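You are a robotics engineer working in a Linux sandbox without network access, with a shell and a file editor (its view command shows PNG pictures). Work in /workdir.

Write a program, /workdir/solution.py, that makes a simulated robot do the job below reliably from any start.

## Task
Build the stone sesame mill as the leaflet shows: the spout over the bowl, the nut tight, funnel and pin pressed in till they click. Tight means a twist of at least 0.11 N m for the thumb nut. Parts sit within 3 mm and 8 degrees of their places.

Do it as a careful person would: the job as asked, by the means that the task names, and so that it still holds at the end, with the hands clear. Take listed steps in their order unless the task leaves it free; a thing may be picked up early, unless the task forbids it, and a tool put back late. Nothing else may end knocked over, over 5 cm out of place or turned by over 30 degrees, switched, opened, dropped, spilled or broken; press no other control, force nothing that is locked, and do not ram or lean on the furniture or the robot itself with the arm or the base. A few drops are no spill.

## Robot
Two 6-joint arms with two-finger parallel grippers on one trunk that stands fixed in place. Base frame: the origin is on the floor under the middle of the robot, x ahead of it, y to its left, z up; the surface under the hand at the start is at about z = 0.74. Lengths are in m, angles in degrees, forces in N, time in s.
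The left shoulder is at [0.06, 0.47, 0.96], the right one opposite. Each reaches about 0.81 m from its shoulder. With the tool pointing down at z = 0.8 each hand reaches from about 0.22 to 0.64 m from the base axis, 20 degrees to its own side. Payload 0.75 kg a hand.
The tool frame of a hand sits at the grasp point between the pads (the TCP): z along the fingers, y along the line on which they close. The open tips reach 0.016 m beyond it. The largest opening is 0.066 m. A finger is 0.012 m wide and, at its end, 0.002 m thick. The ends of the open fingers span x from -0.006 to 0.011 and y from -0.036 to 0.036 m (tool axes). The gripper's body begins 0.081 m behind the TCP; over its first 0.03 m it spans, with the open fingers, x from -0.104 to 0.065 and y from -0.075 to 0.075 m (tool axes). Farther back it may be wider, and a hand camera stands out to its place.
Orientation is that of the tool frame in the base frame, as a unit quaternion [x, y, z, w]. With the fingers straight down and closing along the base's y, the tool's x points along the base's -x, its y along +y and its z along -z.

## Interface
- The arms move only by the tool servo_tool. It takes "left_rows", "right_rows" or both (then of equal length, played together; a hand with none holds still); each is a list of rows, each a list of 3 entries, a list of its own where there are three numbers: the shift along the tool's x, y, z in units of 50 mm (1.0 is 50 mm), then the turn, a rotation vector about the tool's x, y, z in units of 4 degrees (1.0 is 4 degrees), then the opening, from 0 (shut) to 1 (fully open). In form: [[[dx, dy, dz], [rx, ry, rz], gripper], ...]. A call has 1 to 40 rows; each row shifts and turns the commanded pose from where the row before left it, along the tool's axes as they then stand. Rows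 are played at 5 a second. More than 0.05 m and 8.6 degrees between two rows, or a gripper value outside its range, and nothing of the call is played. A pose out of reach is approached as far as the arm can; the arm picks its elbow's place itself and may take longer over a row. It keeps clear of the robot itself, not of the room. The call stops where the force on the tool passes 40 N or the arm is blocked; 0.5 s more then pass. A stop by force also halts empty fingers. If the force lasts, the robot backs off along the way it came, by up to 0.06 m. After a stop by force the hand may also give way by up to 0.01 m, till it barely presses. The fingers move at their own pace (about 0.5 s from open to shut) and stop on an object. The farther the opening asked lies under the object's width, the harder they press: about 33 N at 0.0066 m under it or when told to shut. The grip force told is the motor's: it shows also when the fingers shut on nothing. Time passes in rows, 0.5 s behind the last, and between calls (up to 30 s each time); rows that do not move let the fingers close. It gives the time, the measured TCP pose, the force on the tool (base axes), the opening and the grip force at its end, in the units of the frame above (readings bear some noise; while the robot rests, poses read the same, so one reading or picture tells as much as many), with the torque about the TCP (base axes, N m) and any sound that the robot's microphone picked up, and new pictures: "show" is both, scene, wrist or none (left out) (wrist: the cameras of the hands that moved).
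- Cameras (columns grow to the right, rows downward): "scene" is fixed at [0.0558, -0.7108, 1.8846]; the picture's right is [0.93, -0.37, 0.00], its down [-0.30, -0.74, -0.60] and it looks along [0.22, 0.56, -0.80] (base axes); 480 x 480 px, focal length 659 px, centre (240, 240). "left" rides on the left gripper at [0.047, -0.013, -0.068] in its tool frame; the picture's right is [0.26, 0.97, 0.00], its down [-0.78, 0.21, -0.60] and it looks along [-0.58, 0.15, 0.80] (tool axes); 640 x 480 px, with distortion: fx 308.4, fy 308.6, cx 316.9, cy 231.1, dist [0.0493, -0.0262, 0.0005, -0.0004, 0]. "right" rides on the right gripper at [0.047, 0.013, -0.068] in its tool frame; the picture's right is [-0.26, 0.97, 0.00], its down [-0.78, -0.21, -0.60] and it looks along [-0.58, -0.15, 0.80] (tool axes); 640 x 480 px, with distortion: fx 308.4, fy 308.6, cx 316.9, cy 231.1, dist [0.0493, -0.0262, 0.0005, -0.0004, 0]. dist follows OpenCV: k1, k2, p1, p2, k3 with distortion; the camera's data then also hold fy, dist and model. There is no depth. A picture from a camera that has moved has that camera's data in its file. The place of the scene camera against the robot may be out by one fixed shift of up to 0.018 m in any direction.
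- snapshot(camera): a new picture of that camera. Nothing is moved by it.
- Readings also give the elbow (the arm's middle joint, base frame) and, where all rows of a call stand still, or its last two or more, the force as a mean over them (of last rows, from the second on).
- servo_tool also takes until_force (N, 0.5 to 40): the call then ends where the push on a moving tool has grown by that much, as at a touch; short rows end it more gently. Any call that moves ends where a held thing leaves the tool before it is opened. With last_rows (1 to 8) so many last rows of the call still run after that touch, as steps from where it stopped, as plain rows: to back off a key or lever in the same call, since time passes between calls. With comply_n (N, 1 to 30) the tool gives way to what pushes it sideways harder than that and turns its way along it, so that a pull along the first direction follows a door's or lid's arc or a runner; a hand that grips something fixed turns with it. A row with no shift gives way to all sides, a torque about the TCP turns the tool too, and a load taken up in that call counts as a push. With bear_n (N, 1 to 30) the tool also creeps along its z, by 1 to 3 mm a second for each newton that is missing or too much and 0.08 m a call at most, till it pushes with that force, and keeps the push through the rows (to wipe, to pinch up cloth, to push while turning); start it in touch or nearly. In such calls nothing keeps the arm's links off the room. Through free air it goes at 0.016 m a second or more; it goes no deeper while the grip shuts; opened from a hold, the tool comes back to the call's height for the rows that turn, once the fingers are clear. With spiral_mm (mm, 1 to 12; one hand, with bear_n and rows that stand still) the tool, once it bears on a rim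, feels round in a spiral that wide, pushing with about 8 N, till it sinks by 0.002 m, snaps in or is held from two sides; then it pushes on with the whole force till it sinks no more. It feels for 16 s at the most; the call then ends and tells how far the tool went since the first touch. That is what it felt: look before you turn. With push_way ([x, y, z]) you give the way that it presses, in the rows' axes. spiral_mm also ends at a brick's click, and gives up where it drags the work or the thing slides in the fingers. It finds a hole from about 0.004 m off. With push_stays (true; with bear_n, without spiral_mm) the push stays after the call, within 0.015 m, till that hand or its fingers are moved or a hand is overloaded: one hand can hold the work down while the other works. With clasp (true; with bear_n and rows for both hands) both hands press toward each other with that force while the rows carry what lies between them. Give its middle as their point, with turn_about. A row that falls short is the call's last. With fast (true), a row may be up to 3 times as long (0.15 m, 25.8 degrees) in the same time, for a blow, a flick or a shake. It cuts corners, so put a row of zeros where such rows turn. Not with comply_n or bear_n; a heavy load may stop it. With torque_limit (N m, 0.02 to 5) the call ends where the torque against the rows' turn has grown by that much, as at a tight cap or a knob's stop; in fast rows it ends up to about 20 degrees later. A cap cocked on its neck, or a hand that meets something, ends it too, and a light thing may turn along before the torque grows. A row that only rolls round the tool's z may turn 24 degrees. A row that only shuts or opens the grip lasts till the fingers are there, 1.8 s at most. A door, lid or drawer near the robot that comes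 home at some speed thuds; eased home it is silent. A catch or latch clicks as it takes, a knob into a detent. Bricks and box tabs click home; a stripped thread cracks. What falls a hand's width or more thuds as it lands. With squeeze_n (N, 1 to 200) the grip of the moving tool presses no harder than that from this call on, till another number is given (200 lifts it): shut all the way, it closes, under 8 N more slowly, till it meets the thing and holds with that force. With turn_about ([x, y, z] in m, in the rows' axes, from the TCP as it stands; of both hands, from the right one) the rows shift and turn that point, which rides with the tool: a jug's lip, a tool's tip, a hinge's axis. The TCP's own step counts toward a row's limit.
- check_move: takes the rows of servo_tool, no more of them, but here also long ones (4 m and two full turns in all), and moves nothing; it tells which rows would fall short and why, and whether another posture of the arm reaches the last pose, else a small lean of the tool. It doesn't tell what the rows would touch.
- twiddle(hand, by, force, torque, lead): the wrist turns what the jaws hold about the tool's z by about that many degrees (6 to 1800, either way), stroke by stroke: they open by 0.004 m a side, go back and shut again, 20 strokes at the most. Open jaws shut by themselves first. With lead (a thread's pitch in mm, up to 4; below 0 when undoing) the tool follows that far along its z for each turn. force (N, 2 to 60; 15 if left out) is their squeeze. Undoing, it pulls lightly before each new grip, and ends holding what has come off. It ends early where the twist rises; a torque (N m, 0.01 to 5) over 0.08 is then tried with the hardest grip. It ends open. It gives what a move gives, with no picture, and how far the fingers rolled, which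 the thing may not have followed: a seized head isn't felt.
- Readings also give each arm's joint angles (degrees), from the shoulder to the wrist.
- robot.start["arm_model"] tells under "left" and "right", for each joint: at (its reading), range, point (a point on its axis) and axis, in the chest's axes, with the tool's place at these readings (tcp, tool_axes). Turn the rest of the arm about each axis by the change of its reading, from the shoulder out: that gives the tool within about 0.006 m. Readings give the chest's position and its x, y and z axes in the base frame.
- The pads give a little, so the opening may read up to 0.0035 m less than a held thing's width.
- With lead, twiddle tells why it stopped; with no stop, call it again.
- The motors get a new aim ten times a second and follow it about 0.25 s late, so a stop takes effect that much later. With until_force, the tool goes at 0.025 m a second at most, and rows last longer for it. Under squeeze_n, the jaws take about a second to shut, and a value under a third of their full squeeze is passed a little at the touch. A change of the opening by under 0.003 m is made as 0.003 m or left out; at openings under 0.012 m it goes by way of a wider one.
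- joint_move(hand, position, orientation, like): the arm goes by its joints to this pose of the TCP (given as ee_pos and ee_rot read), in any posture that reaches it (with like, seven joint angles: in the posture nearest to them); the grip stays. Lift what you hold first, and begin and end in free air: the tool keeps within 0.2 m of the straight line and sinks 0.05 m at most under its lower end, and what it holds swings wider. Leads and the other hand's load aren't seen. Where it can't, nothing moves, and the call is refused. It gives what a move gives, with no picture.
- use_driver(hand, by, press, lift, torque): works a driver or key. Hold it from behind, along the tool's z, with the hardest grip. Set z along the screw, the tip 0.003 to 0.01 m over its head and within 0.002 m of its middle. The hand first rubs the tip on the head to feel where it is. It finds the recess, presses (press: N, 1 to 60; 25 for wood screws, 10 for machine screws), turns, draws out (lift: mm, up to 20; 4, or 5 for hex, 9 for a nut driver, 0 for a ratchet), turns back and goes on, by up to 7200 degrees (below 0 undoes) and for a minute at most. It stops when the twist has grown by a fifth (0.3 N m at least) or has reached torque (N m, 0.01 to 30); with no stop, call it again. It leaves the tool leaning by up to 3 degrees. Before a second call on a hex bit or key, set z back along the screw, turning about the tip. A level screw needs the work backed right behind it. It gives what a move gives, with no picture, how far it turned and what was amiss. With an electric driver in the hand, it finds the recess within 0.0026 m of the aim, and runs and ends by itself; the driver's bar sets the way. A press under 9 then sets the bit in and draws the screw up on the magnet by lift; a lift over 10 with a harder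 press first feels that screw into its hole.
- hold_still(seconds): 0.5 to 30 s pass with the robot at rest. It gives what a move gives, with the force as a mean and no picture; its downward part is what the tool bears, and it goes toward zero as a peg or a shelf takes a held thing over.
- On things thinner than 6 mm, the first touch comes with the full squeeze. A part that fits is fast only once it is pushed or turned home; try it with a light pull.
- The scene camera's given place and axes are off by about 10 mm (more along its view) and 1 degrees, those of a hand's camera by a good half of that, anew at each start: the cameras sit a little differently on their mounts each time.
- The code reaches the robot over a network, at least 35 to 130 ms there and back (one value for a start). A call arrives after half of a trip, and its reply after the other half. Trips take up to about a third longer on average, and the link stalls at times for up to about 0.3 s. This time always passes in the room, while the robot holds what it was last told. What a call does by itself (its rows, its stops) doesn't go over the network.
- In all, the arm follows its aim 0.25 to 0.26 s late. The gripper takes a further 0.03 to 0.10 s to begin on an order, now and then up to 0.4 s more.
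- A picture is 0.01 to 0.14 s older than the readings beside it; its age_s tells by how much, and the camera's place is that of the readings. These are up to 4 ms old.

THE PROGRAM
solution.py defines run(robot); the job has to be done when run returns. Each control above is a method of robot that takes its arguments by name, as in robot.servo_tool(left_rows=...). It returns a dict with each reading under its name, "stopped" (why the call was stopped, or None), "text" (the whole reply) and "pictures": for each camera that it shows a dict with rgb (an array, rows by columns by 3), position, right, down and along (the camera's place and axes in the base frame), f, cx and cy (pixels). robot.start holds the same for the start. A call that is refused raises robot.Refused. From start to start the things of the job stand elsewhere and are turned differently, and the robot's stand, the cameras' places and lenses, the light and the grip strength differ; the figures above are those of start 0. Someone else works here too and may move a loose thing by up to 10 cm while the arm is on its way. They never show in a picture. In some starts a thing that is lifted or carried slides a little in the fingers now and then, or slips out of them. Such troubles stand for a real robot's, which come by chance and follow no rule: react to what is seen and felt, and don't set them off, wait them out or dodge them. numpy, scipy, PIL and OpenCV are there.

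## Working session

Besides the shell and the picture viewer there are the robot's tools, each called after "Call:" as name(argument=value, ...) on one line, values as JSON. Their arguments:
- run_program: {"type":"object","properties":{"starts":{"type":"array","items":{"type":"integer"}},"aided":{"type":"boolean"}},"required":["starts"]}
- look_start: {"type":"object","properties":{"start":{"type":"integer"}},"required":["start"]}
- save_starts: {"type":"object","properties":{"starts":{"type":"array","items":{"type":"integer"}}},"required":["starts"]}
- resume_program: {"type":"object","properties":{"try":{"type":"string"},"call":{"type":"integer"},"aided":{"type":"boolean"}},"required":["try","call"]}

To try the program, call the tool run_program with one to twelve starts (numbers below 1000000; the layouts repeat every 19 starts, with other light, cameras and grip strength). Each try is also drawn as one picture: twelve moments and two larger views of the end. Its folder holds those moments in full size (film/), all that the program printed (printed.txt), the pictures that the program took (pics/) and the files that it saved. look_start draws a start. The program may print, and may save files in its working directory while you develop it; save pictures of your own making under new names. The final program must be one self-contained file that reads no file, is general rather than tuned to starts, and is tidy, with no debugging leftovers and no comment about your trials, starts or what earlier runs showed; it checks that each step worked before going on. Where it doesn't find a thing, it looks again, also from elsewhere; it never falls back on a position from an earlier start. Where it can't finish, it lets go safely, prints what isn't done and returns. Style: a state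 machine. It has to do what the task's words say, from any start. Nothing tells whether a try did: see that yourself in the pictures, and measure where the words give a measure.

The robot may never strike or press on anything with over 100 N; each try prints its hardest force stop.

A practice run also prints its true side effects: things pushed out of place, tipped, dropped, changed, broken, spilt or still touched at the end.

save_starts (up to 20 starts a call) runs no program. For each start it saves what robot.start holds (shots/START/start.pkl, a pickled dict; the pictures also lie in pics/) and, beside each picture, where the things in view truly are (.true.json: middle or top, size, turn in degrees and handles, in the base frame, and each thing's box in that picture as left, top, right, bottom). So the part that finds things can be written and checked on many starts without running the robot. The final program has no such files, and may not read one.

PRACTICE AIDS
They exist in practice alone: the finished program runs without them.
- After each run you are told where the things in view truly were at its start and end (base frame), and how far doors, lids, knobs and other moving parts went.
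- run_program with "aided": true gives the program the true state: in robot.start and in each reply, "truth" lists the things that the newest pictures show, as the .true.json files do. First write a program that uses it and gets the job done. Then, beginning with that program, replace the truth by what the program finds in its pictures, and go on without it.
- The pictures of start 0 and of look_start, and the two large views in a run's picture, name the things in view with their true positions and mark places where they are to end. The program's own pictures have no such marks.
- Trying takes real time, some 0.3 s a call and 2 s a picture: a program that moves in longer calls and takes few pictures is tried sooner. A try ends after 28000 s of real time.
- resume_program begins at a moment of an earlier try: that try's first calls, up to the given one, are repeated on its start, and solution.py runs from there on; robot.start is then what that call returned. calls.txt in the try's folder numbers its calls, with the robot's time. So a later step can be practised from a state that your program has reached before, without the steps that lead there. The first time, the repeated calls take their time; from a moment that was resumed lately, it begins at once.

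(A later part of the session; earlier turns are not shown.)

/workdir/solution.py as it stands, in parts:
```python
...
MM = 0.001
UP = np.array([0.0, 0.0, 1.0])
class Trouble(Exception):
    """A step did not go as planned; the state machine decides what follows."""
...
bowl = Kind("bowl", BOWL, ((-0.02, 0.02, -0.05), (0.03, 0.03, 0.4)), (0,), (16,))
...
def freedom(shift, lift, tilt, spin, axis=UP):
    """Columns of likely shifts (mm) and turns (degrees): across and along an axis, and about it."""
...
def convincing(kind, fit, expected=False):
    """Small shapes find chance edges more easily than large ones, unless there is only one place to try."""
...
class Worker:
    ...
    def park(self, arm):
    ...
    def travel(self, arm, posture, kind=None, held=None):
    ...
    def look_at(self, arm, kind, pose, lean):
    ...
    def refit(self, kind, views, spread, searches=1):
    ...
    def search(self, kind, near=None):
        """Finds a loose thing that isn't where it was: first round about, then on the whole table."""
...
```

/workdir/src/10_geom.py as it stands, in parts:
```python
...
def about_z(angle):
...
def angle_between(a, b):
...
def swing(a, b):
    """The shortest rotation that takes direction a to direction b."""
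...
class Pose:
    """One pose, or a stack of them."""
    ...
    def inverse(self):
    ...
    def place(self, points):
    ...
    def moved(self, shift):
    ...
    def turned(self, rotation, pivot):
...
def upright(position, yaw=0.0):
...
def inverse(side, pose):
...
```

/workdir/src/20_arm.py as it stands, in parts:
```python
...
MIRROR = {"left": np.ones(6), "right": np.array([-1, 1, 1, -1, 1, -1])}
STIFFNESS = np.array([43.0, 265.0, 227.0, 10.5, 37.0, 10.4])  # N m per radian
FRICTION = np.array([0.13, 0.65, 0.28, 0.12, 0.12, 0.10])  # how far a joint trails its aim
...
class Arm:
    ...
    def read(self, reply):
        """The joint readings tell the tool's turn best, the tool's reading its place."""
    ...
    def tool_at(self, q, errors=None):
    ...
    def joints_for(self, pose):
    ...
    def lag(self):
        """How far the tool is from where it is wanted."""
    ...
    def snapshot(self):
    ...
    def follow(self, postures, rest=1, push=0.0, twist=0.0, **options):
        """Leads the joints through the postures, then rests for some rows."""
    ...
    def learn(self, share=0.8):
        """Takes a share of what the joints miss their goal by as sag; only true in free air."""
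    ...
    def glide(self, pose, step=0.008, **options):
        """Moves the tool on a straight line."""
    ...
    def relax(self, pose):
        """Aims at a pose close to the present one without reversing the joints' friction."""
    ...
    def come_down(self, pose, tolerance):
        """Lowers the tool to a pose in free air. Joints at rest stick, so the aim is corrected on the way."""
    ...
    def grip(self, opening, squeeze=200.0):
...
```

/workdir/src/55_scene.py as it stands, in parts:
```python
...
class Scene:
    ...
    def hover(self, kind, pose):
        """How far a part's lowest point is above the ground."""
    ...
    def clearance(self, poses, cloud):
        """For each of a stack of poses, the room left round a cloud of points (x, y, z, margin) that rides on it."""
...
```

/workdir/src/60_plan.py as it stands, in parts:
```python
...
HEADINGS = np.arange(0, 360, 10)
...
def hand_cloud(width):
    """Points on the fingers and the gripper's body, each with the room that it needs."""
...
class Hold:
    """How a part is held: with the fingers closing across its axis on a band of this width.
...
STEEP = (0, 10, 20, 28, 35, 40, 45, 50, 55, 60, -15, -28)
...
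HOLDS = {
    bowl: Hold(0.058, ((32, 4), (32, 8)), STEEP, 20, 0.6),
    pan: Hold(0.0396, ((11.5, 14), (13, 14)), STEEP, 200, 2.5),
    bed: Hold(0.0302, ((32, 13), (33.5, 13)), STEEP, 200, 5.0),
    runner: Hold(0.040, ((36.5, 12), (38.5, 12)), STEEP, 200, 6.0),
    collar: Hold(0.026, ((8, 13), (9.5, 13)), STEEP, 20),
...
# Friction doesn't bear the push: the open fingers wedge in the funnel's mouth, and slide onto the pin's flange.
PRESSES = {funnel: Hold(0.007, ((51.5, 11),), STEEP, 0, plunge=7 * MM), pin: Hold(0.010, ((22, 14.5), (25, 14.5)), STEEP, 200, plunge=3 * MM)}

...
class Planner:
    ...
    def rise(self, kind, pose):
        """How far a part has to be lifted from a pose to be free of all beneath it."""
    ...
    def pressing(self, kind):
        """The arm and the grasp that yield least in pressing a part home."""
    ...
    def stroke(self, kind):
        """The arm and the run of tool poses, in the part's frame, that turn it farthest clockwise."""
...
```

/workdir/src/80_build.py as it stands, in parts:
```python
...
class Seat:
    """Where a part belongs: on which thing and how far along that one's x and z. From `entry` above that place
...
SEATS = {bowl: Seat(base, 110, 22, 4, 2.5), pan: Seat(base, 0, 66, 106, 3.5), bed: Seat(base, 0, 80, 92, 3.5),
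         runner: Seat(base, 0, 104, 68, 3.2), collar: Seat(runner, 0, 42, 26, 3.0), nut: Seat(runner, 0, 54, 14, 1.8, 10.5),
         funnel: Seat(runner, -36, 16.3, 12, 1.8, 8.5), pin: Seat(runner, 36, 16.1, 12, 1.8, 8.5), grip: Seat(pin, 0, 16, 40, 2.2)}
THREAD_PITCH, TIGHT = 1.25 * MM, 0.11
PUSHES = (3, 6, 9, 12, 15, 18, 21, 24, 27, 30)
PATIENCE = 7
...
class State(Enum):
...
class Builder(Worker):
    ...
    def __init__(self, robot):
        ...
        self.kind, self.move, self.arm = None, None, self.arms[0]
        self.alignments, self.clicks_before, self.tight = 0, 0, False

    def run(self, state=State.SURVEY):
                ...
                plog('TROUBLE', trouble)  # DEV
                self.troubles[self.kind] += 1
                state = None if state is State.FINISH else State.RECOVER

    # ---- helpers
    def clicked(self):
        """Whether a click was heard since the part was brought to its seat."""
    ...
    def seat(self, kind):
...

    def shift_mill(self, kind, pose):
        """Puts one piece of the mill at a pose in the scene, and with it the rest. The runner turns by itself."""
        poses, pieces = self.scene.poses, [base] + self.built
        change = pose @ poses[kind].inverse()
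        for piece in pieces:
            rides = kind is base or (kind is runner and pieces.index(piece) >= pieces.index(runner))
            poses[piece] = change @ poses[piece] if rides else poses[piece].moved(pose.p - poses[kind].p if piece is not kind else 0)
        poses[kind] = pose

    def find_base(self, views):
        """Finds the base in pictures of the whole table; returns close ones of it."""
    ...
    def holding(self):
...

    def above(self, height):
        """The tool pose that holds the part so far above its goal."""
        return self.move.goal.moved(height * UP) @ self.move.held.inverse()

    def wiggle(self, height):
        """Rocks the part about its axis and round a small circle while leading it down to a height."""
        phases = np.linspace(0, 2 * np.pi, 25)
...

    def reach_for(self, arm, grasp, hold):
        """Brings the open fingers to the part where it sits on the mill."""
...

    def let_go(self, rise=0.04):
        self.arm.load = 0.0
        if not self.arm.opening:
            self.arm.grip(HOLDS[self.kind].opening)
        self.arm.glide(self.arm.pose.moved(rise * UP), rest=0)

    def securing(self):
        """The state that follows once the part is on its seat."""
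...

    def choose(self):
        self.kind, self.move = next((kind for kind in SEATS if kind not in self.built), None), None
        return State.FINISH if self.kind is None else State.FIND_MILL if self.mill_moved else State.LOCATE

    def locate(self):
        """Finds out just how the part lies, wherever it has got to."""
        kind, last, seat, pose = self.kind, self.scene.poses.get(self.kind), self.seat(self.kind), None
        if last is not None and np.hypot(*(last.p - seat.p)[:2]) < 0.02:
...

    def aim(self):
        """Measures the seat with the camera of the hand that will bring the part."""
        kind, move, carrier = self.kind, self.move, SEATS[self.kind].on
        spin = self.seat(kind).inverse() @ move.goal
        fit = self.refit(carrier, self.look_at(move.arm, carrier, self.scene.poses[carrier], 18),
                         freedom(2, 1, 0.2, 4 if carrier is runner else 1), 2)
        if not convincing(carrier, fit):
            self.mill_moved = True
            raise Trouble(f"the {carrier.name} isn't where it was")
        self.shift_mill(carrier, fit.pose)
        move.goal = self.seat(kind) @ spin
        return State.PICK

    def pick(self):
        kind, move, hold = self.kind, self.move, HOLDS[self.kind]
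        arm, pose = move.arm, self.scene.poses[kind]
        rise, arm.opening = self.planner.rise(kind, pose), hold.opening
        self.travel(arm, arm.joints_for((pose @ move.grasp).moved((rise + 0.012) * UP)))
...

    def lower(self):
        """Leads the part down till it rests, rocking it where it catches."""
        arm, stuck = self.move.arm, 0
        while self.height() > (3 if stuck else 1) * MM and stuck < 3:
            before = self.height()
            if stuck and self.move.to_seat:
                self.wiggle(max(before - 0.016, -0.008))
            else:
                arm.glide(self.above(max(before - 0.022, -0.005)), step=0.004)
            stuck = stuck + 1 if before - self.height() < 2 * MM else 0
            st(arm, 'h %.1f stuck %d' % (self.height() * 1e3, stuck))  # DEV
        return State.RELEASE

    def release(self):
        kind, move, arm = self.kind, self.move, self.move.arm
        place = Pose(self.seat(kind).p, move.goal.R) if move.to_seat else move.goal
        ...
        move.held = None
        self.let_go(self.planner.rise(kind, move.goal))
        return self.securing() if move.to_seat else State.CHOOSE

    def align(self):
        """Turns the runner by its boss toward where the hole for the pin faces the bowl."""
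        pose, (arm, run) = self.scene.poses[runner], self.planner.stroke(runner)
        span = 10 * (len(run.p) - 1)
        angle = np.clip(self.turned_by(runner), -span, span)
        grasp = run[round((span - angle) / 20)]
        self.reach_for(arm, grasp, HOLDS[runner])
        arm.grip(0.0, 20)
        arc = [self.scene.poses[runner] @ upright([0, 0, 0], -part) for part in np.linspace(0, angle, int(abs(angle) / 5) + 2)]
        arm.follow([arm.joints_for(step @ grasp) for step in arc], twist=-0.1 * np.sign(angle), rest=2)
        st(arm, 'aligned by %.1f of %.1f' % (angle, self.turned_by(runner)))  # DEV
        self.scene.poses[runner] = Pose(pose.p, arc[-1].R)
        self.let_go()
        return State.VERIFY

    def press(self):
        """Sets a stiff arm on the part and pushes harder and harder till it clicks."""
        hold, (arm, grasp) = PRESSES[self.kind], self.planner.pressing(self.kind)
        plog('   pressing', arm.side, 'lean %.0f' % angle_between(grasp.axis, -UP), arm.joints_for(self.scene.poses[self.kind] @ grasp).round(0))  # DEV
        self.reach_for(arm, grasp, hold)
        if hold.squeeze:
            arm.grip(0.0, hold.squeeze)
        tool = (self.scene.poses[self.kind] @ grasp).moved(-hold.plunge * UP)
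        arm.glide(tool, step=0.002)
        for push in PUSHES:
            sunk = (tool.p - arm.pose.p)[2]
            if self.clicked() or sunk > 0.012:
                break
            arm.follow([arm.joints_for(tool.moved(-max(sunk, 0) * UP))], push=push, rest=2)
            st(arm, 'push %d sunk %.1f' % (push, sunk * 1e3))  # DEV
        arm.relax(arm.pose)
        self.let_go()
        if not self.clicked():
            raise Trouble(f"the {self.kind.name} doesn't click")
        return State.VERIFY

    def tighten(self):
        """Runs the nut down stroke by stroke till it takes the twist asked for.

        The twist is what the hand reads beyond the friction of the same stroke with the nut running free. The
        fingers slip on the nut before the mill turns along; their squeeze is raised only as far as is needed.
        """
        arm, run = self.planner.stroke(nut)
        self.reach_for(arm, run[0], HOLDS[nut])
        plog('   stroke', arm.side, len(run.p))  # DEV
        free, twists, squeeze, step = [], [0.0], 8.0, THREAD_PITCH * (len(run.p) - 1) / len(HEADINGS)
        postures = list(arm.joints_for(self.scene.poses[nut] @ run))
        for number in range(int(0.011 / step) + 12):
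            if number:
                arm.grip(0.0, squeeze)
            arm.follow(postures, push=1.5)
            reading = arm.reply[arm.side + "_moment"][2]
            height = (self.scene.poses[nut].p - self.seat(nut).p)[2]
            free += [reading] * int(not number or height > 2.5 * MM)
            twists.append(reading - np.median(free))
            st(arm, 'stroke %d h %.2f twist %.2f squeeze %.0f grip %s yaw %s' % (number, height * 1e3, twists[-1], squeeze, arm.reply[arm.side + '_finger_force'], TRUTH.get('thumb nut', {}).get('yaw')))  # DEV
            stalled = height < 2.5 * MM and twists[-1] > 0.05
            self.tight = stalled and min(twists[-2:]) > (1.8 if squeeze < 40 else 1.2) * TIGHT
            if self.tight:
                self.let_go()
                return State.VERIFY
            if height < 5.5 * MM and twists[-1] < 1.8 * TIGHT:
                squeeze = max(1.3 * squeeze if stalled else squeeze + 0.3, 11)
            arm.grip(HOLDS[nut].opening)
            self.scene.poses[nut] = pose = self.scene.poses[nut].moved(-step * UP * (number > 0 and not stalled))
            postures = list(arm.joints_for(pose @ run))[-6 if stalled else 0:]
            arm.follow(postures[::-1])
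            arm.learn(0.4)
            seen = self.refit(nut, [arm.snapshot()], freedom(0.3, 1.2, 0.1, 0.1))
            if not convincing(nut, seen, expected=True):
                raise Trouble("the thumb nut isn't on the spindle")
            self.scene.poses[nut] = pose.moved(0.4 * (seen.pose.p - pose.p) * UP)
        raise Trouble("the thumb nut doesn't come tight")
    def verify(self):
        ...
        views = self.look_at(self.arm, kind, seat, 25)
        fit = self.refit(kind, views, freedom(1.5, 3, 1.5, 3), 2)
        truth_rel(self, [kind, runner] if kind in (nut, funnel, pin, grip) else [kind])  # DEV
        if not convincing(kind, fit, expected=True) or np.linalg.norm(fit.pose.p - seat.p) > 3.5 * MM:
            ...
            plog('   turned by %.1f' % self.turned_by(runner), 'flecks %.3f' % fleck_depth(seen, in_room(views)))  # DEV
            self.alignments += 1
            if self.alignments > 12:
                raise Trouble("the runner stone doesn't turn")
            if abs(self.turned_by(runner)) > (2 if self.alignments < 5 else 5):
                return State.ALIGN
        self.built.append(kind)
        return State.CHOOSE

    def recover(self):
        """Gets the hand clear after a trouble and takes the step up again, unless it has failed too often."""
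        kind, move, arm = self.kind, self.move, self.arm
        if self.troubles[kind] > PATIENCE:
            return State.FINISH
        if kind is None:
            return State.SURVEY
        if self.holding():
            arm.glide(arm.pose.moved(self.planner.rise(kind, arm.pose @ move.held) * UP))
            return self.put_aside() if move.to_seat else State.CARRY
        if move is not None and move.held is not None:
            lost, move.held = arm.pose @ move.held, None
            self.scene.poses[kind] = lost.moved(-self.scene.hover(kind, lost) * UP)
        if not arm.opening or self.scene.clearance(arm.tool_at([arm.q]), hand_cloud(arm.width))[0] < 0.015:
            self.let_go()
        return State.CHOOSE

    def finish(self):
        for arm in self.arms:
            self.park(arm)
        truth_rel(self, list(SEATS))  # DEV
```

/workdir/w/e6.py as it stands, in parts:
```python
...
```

```bash
cd /workdir && rm -rf w/src_bak5 && cp -r src w/src_bak5 && cat > w/ed.py <<'E'
import sys
def sub(path, old, new, count=1):
    s=open(path).read()
    assert s.count(old)>=1, ('missing', path, old[:60])
    assert count!=1 or s.count(old)==1, ('ambiguous', path, old[:60])
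    open(path,'w').write(s.replace(old,new))
def func(path, name, new, indent='    '):
    "replaces the def of that name"
    import re
    s=open(path).read()
    m=re.search(r'^%sdef %s\(.*?(?=^%s\S|^\S|\Z)'%(indent,name,indent) if indent else r'^def %s\(.*?(?=^\S|\Z)'%name, s, re.S|re.M)
    assert m, name
    tail=re.search(r'\n*$', m.group(0)).group(0)
    open(path,'w').write(s[:m.start()]+new.strip('\n')+tail+s[m.end():] if new else s[:m.start()]+s[m.end():])
E
cat > w/t2.py <<'E'
exec(open('w/ed.py').read())
B='src/80_build.py'
sub('src/20_arm.py','227.0, 10.5, 37.0','227.0, 42.0, 37.0')
sub('src/60_plan.py','Hold(0.007, ((51.5, 11),), STEEP, 0, plunge=7 * MM)','Hold(0.004, ((51.5, 11),), STEEP, 0, plunge=9 * MM)')
sub(B,'PUSHES = (3, 6, 9, 12, 15, 18, 21, 24, 27, 30)','PUSHES = (4, 8, 11, 14, 17, 20, 23, 26)')
func(B,'above','''
    def above(self, height):
        """The tool pose that holds the part so far above its goal."""
        way = self.move.goal.axis if self.move.to_seat else UP
        return self.move.goal.moved(height * way) @ self.move.held.inverse()
''')
func(B,'reach_for','''
    def reach_for(self, kind, arm, grasp, hold):
        """Brings the open fingers to a part where it sits on the mill. The pin may lean while it is loose."""
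        pose, self.arm, arm.opening = self.scene.poses[kind], arm, hold.opening
        self.travel(arm, arm.joints_for((pose @ grasp).moved(0.04 * UP)))
        fit = self.refit(kind, [arm.snapshot()], freedom(1, 1.5, 4 if kind is pin else 0.1, 0.1), 2)
        if not convincing(kind, fit, expected=True):
            raise Trouble(f"the {kind.name} isn't where it was")
        self.scene.poses[kind] = Pose(fit.pose.place(4 * MM * UP) - 4 * MM * UP, pose.R)
        arm.come_down(self.scene.poses[kind] @ grasp, (1.2 if hold.plunge else 1.8) * MM)

    def withstands(self, postures):
        """Turns the held nut through the postures; whether it stopped the hand with well over the twist asked for."""
        try:
            self.arm.follow(postures, push=1.5, torque_limit=1.6 * TIGHT)
        except Stopped:
            return not re.search("force on the tool|left the tool|blocked", self.arm.reply["stopped"] or "blocked")
        return False
''')
func(B,'let_go','''
    def let_go(self, kind, rise=0.04):
        self.arm.load = 0.0
        if not self.arm.opening:
            self.arm.grip(HOLDS[kind].opening)
        self.arm.glide(self.arm.pose.moved(rise * UP), rest=0)
''')
sub(B,'self.let_go(self.planner.rise(kind, move.goal))','self.let_go(kind, self.planner.rise(kind, move.goal))')
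func(B,'choose','''
    def choose(self):
        self.kind, self.move = next((kind for kind in SEATS if kind not in self.built), None), None
        if self.kind is None or self.troubles[self.kind] > PATIENCE:
            return State.FINISH
        return State.FIND_MILL if self.mill_moved else State.LOCATE
''')
func(B,'aim','''
    def aim(self):
        """Measures the seat with the camera of the hand that will bring the part."""
        kind, move, carrier = self.kind, self.move, SEATS[self.kind].on
        spin = self.seat(kind).inverse() @ move.goal
        fit = self.refit(carrier, self.look_at(move.arm, carrier, self.scene.poses[carrier], 18),
                         freedom(2, 1, 1.5 if carrier is pin else 0.2, 4 if carrier is runner else 1), 2)
        if not convincing(carrier, fit, expected=True):
            self.mill_moved = True
            raise Trouble(f"the {carrier.name} isn't where it was")
        self.shift_mill(carrier, fit.pose)
        move.goal = self.seat(kind) @ spin
        plog('   runner turned by %.1f' % self.turned_by(runner)) if carrier is runner else None  # DEV
        if kind in PRESSES and abs(self.turned_by(runner)) > 2.5 + 0.1 * self.alignments and not self.troubles[kind]:
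            return State.ALIGN
        return State.PICK
''')
func(B,'lower','''
    def lower(self):
        """Leads the part down till it rests, rocking it where it catches."""
        arm, stuck = self.move.arm, 0
        ready = (SEATS[self.kind].ready if self.move.to_seat else Seat.ready) * MM
        while self.height() > (ready - 0.5 * MM if stuck else 1 * MM) and stuck < 3:
            before = self.height()
            if stuck and self.move.to_seat:
                self.wiggle(max(before - 0.016, ready - 0.0115))
            else:
                arm.glide(self.above(max(before - 0.022, ready - 0.0085)), step=0.004)
            stuck = stuck + 1 if before - self.height() < 2 * MM else 0
            st(arm, 'h %.1f stuck %d' % (self.height() * 1e3, stuck))  # DEV
        return State.RELEASE
''')
func(B,'align','''
    def align(self):
        """Turns the runner by its boss toward where the hole for the pin faces the bowl."""
        self.alignments += 1
        if self.alignments > 14:
            raise Trouble("the runner stone doesn't turn")
        pose, (arm, run) = self.scene.poses[runner], self.planner.stroke(runner)
        span = 10 * (len(run.p) - 1)
        angle = np.clip(self.turned_by(runner), -span, span)
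        grasp = run[round((span - angle) / 20)]
        self.reach_for(runner, arm, grasp, HOLDS[runner])
        arm.grip(0.0, 20)
        arc = [self.scene.poses[runner] @ upright([0, 0, 0], -part) for part in np.linspace(0, angle, int(abs(angle) / 5) + 2)]
        arm.follow([arm.joints_for(step @ grasp) for step in arc], twist=-0.1 * np.sign(angle), rest=2)
        st(arm, 'aligned by %.1f' % angle)  # DEV
        self.scene.poses[runner] = pose
        self.shift_mill(runner, Pose(pose.p, arc[-1].R))
        self.let_go(runner)
        return State.VERIFY if self.kind is runner else State.PLAN
''')
func(B,'press','''
    def press(self):
        """Sets a stiff arm on the part, holds it upright and pushes harder and harder till it clicks."""
        kind, hold = self.kind, PRESSES[self.kind]
        self.scene.poses[kind] = Pose(self.scene.poses[kind].p, self.seat(kind).R)
        arm, grasp = self.planner.pressing(kind)
        plog('   pressing', arm.side, 'lean %.0f' % angle_between(grasp.axis, -UP), arm.joints_for(self.scene.poses[self.kind] @ grasp).round(0))  # DEV
        self.reach_for(kind, arm, grasp, hold)
        tool = self.scene.poses[kind] @ grasp
        if hold.squeeze:
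            arm.grip(0.0, hold.squeeze)
            fit = self.refit(kind, [arm.snapshot()], freedom(1, 1, 4, 0.1), 2)
            if convincing(kind, fit):
                tool = arm.pose.turned(swing(fit.pose.axis, UP), fit.pose.place(4 * MM * UP))
        tool = tool.moved(-hold.plunge * UP)
        arm.glide(tool, step=0.002)
        for push in PUSHES:
            sunk = (tool.p - arm.pose.p)[2]
            if self.clicked() or sunk > 0.012 or np.hypot(*arm.lag[:2]) > 5.5 * MM or arm.reply[arm.side + "_force"][2] > 31:
                break
            sways = [about_z(phase) @ [1.5 * MM, 0, 0] for phase in range(0, 360, 45) if push > 16] + [np.zeros(3)]
            arm.follow([arm.joints_for(tool.moved(sway - max(sunk, 0) * UP)) for sway in sways], push=push, rest=2)
            st(arm, 'push %d sunk %.1f' % (push, sunk * 1e3))  # DEV
        arm.relax(arm.pose)
        self.let_go(kind)
        if not self.clicked():
            raise Trouble(f"the {kind.name} doesn't click")
        return State.VERIFY
''')
func(B,'tighten','''
    def tighten(self):
        """Runs the nut down stroke by stroke till it twice stops the hand.

        The fingers slip on the nut before the mill turns along; their squeeze is raised only as far as is needed.
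        """
        arm, run = self.planner.stroke(nut)
        self.reach_for(nut, arm, run[0], HOLDS[nut])
        plog('   stroke', arm.side, len(run.p))  # DEV
        pose, floor = self.scene.poses[nut], self.seat(nut).p[2]
        squeeze, step, due = 8.0, THREAD_PITCH * (len(run.p) - 1) / len(HEADINGS), pose.p[2] + 1.5 * MM
        while squeeze < 45:
            height = min(pose.p[2], due) - floor
            squeeze = 8 if height > 5.5 * MM else max(11, squeeze * (1.15 if height < 1.2 * MM else 1))
            postures = arm.joints_for(pose @ run)
            arm.grip(0.0, squeeze)
            if self.withstands(list(postures)) and height < 4 * MM:
                st(arm, 'first stop')  # DEV
                self.tight = self.withstands([arm.joints_for(arm.pose.turned(about_z(-angle), pose.p)) for angle in range(1, 11)])
            st(arm, 'stroke h %.2f tight %d squeeze %.0f grip %s yaw %s' % (height * 1e3, self.tight, squeeze, arm.reply[arm.side + '_finger_force'], TRUTH.get('thumb nut', {}).get('yaw')))  # DEV
            if self.tight:
                self.let_go(nut)
                return State.VERIFY
            arm.grip(HOLDS[nut].opening)
            reached = np.abs(postures - arm.q).sum(1).argmin()
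            sunk = step * reached / (len(postures) - 1)
            pose, due = pose.moved(-sunk * UP * (pose.p[2] > floor)), due - max(sunk, step / 2)
            arm.follow(list(arm.joints_for(pose @ run))[reached::-1], rest=2)
            arm.learn(0.4)
            self.scene.poses[nut] = pose
            seen = self.refit(nut, [arm.snapshot()], freedom(0.6, 1.2, 0.1, 0.1))
            if not convincing(nut, seen, expected=True):
                raise Trouble("the thumb nut isn't on the spindle")
            pose = pose.moved(0.4 * (seen.pose.p - pose.p) * UP)
        raise Trouble("the thumb nut doesn't come tight")
''')
sub(B,'''            self.alignments += 1
            if self.alignments > 12:
                raise Trouble("the runner stone doesn't turn")
            if abs(self.turned_by(runner)) > (2 if self.alignments < 5 else 5):
                return State.ALIGN
''','''            if abs(self.turned_by(runner)) > 1.6 + 0.2 * self.alignments:
                return State.ALIGN
        if kind is pin:
            self.scene.poses[kind] = Pose(seat.p, fit.pose.R)
''')
sub(B,'freedom(1.5, 3, 1.5, 3), 2)\n        truth_rel','freedom(1.5, 3, 3 if kind in (pin, grip) else 1.5, 3), 2)\n        truth_rel')
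func(B,'recover','''
    def recover(self):
        """Gets the hand clear after a trouble, putting down what it holds, and takes the step up again."""
        kind, move, arm = self.kind, self.move, self.arm
        if kind is None or self.troubles[kind] > PATIENCE + 4:
            return State.FINISH if self.troubles[kind] > PATIENCE else State.SURVEY
        if self.holding():
            arm.glide(arm.pose.moved(self.planner.rise(kind, arm.pose @ move.held) * UP))
            return self.put_aside() if move.to_seat else State.CARRY
        if move is not None and move.held is not None:
            lost, move.held = arm.pose @ move.held, None
            self.scene.poses[kind] = lost.moved(-self.scene.hover(kind, lost) * UP)
        if not arm.opening or self.scene.clearance(arm.tool_at([arm.q]), hand_cloud(arm.width))[0] < 0.015:
            self.let_go(kind)
        return State.CHOOSE
''')
func(B,'finish','''
    def finish(self):
        """Sets down whatever is still held, gets the hands clear and tells what is left undone."""
        missing = [kind.name for kind in SEATS if kind not in self.built]
        if missing:
            print(f"Not done: {', '.join(missing)}. The last trouble: {self.complaint}.")
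        if self.holding():
            drop = self.scene.hover(self.kind, self.arm.pose @ self.move.held)
            with suppress(Stopped):
                self.arm.glide(self.arm.pose.moved(-drop * UP), until_force=15)
            self.let_go(self.kind)
        for arm in self.arms:
            self.park(arm)
        truth_rel(self, list(SEATS))  # DEV
''')
sub(B,'''                self.troubles[self.kind] += 1
''','''                self.troubles[self.kind] += 1
                self.complaint = str(trouble)
''')
sub(B,'self.alignments, self.clicks_before, self.tight = 0, 0, False','self.alignments, self.clicks_before, self.tight, self.complaint = 0, 0, False, ""')
E
python w/t2.py && w/mk.sh src/*.py w/dev.py w/e6.py && python -m pyflakes solution.py 2>/dev/null | head; python -c "import ast;ast.parse(open('solution.py').read())"; grep -n "def swing" -A8 src/10_geom.py; grep -n "def turned" -A5 src/10_geom.py; cat src/55_scene.py
```

```text
45:def swing(a, b):
46-    """The shortest rotation that takes direction a to direction b."""
47-    axis = np.cross(a, b)
48-    if np.linalg.norm(axis) < 1e-9:
49-        axis = np.cross(a, [0.6, 0.8, 0.0])
50-    return turn(unit(axis) * angle_between(a, b))
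51-
52-
53-@dataclass(frozen=True)
81:    def turned(self, rotation, pivot):
82-        return Pose(pivot + rotation @ (self.p - pivot), rotation @ self.R)
83-
84-    def toward(self, other, share):
85-        return Pose(self.p + share * (other.p - self.p), turn(share * turn_of(other.R @ self.R.T)) @ self.R)
86-
# ---------------------------------------------------------------- what stands where

LEAFLET_SLOPE, LEAFLET_WIDTH = 1.73, 0.43
# The robot itself: how far the trunk extends ahead and aside, and the columns under the shoulders.
TRUNK, COLUMN_RADIUS, REACH = (0.17, 0.3), 0.09, 0.73


def disc(radius):
    return cv2.getStructuringElement(cv2.MORPH_ELLIPSE, (2 * round(radius / CELL) + 1,) * 2)


class Scene:
    """The poses of the things, the extent of the table and the height of whatever else stands about."""

    def __init__(self):
        self.poses = {}
        self.spots = area_spots(CELL, TABLE_TOP)
        self.table = np.ones(self.spots.shape[:2], bool)
        self.clutter = np.zeros(self.spots.shape[:2], np.float32)

    @property
    def boards(self):
        return {kind: self.poses[kind] for kind in (fittings_board, stone_board) if kind in self.poses}

    def supposing(self, kind, pose):
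        """A copy of the scene with one thing put elsewhere, or left out."""
        other = copy.copy(self)
        other.poses = {k: p for k, p in {**self.poses, kind: pose}.items() if p is not None}
        return other

    def ground(self, points):
        """The height of the table or the board under each point."""
        tops = [np.where(on_slab(kind, pose, points), pose.p[2] + 8 * MM, 0.0) for kind, pose in self.boards.items()]
        return np.max(tops + [np.full(points.shape[:-1], self.level)], 0)

    @property
    def level(self):
        return np.median([self.poses[kind].p[2] for kind in FIXED if kind in self.poses] or [TABLE_TOP])

    def hover(self, kind, pose):
        """How far a part's lowest point is above the ground."""
        points = pose.place(kind.shape.points)
        return (points[:, 2] - self.ground(points)).min()

    def distances(self, point):
        return np.linalg.norm(self.spots[..., :2] - point[:2], axis=-1)

    def map_table(self, mosaic):
        """The table is the hull of the largest stretch of plain grey."""
        plain = (mosaic.chance(TABLE_TONE, {}) > 0.5) & (np.hypot(*mosaic.edges) < 0.3)
        labels, _ = ndimage.label(cv2.morphologyEx(np.uint8(plain), cv2.MORPH_OPEN, disc(4 * MM)))
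        sizes = np.bincount(labels.ravel())[1:]
        cells = np.argwhere(np.isin(labels, 1 + np.flatnonzero(sizes > 0.15 * sizes.max())))
        hull = cv2.fillConvexPoly(np.zeros(plain.shape, np.uint8), cv2.convexHull(np.int32(cells[:, ::-1])), 1)
        self.table = cv2.dilate(hull, disc(6 * MM)) > 0

    def map_clutter(self, marks):
        """Raises a slope under each leaflet that the surface marks show, and a wall beside the table."""
        beside = (cv2.dilate(np.uint8(self.table), disc(15 * MM)) == 0) & (self.spots[..., 0] > 0.3)
        self.clutter = np.where(beside, 0.81, 0.0)
        marks = marks[(marks[:, 2] > 0.8) & (marks[:, 2] < 1.05) & (marks[:, 0] > 0.5) & (marks[:, 0] < 1.0)]
        marks = marks[np.linalg.norm((marks - self.poses[base].p)[:, :2], axis=1) > 0.06]
        while len(marks) >= 12:
            frames = about_z(np.arange(-40.0, 41.0))
            feet = frames[:, :2, 0] @ marks[:, :2].T - (marks[:, 2] - TABLE_TOP) / LEAFLET_SLOPE
            votes = np.array([(np.abs(row[:, None] - row) < 4 * MM).sum(1) for row in feet])
            best, mark = np.unravel_index(votes.argmax(), votes.shape)
            if votes.max() < 12:
                break
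            across = (marks @ frames[best])[:, 1]
            on_sheet = across[np.abs(feet[best] - feet[best, mark]) < 4 * MM]
            first, last = np.percentile(on_sheet[np.abs(on_sheet - np.median(on_sheet)) < 0.3], [2, 98])
            low, high = min(last - LEAFLET_WIDTH, first) - 0.02, max(first + LEAFLET_WIDTH, last) + 0.02
            depth, side, _ = np.moveaxis(self.spots @ frames[best], -1, 0)
            slope = TABLE_TOP + np.minimum(LEAFLET_SLOPE * (depth - feet[best, mark] + 3 * MM), 0.3)
            self.clutter = np.maximum(self.clutter, slope * (side > low) * (side < high))
            marks = marks[(across < first - 0.08) | (across > last + 0.08)]

    def gaps(self, points):
        """Distances from points to the nearest obstacle, up to some centimetres."""
        gaps = np.minimum(points[:, 2] - self.level, 0.5 * (points[:, 2] - self.clutter[cells_of(points)]))
        gaps = np.minimum(gaps, np.maximum(points[:, 0] - TRUNK[0], np.abs(points[:, 1]) - TRUNK[1]))
        for shoulder in SHOULDER.values():
            gaps = np.minimum(gaps, np.hypot(*(points - shoulder)[:, :2].T) - COLUMN_RADIUS)
        for kind, pose in self.poses.items():
            size = np.hypot(kind.shape.extent, kind.shape.height / 2) + 0.025
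            top = max(pose.p[2], pose.place([0, 0, kind.shape.height])[2]) + 0.05
            near = np.flatnonzero(points[:, 2] < top)
            near = near[(np.abs(points[near, :2] - middle_of(kind, pose)[:2]) < size).all(1)]
            gaps[near] = np.minimum(gaps[near], kind.shape.gap(pose.local(points[near])))
        return gaps

    def clearance(self, poses, cloud):
        """For each of a stack of poses, the room left round a cloud of points (x, y, z, margin) that rides on it."""
        points = poses.place(cloud[:, :3])
        return (self.gaps(points.reshape(-1, 3)).reshape(points.shape[:2]) - cloud[:, 3]).min(1)

    def room_for(self, kind):
        """The cells in which the middle of a thing may lie, given where the others are."""
        in_reach = np.min([self.distances(shoulder) for shoulder in SHOULDER.values()], 0) < REACH
        allowed = self.table & in_reach & (self.clutter < TABLE_TOP + 0.015)
        for other, pose in self.poses.items():
            if other is not kind and other in FIXED and (kind in FIXED or other is base):
                allowed &= ~on_slab(other, pose, self.spots, 0.05 if kind in FIXED else 0.0)
            elif other is not kind and other in LOOSE and kind in LOOSE:
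                allowed &= self.distances(middle_of(other, pose)) > other.shape.radius + 0.5 * kind.shape.radius
        return allowed

    def free_spots(self, kind):
        """Places on flat ground with room for a part, the roomiest and handiest first."""
        ground = self.ground(self.spots)
        taken = self.supposing(kind, None).gaps(np.dstack([self.spots[..., :2], ground + 6 * MM]).reshape(-1, 3)) < 2 * MM
        room = ndimage.distance_transform_edt(np.pad(self.table & ~taken.reshape(ground.shape), 1))[1:-1, 1:-1] * CELL
        step = ndimage.distance_transform_edt(ndimage.morphological_gradient(ground, 3) < 4 * MM) * CELL
        size = max(kind.shape.radius, kind.shape.height / 2)
        foot = size if kind.tilts[0] else kind.shape.outline[1, 0]
        merit = np.minimum(room - size, 0.06) - 0.1 * self.distances(self.poses[base].p) - (step < foot + 5 * MM)
        spots = []
        while len(spots) < 5 and merit.max() > -0.025:
            spots.append(self.spots[np.unravel_index(merit.argmax(), merit.shape)])
            merit[self.distances(spots[-1]) < 0.08] = -1
        return spots
```

```bash
cd /workdir && cat > w/t2.py <<'E'
exec(open('w/ed.py').read())
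B='src/80_build.py'
func(B,'let_go','''
    def let_go(self, rise=0.04):
        self.arm.load = 0.0
        if not self.arm.opening:
            self.arm.grip(self.arm.width + 0.0123)
        self.arm.glide(self.arm.pose.moved(rise * UP), rest=0)
''')
s=open(B).read()
import re
s=re.sub(r'self\.let_go\((kind|nut|runner|self\.kind)\)','self.let_go()',s).replace('self.let_go(kind, ','self.let_go(')
open(B,'w').write(s)
func(B,'shift_mill','''
    def shift_mill(self, kind, pose):
        """Puts one piece of the mill at a pose in the scene, and with it the rest. The runner turns by itself."""
        poses = self.scene.poses
        change, shift = pose @ poses[kind].inverse(), pose.p - poses[kind].p
        for piece in [base] + self.built:
            rides = kind is base or (kind is runner and piece in (funnel, pin, grip))
            poses[piece] = change @ poses[piece] if rides else poses[piece].moved(shift)
        poses[kind] = pose
''')
E
python w/t2.py && grep -n "let_go" src/80_build.py && w/mk.sh src/*.py w/dev.py w/e6.py && python -c "import ast;ast.parse(open('solution.py').read())"
```

```text
162:    def let_go(self, rise=0.04):
361:        self.let_go(self.planner.rise(kind, move.goal))
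380:        self.let_go()
406:        self.let_go()
431:                self.let_go()
478:            self.let_go()
490:            self.let_go()
```

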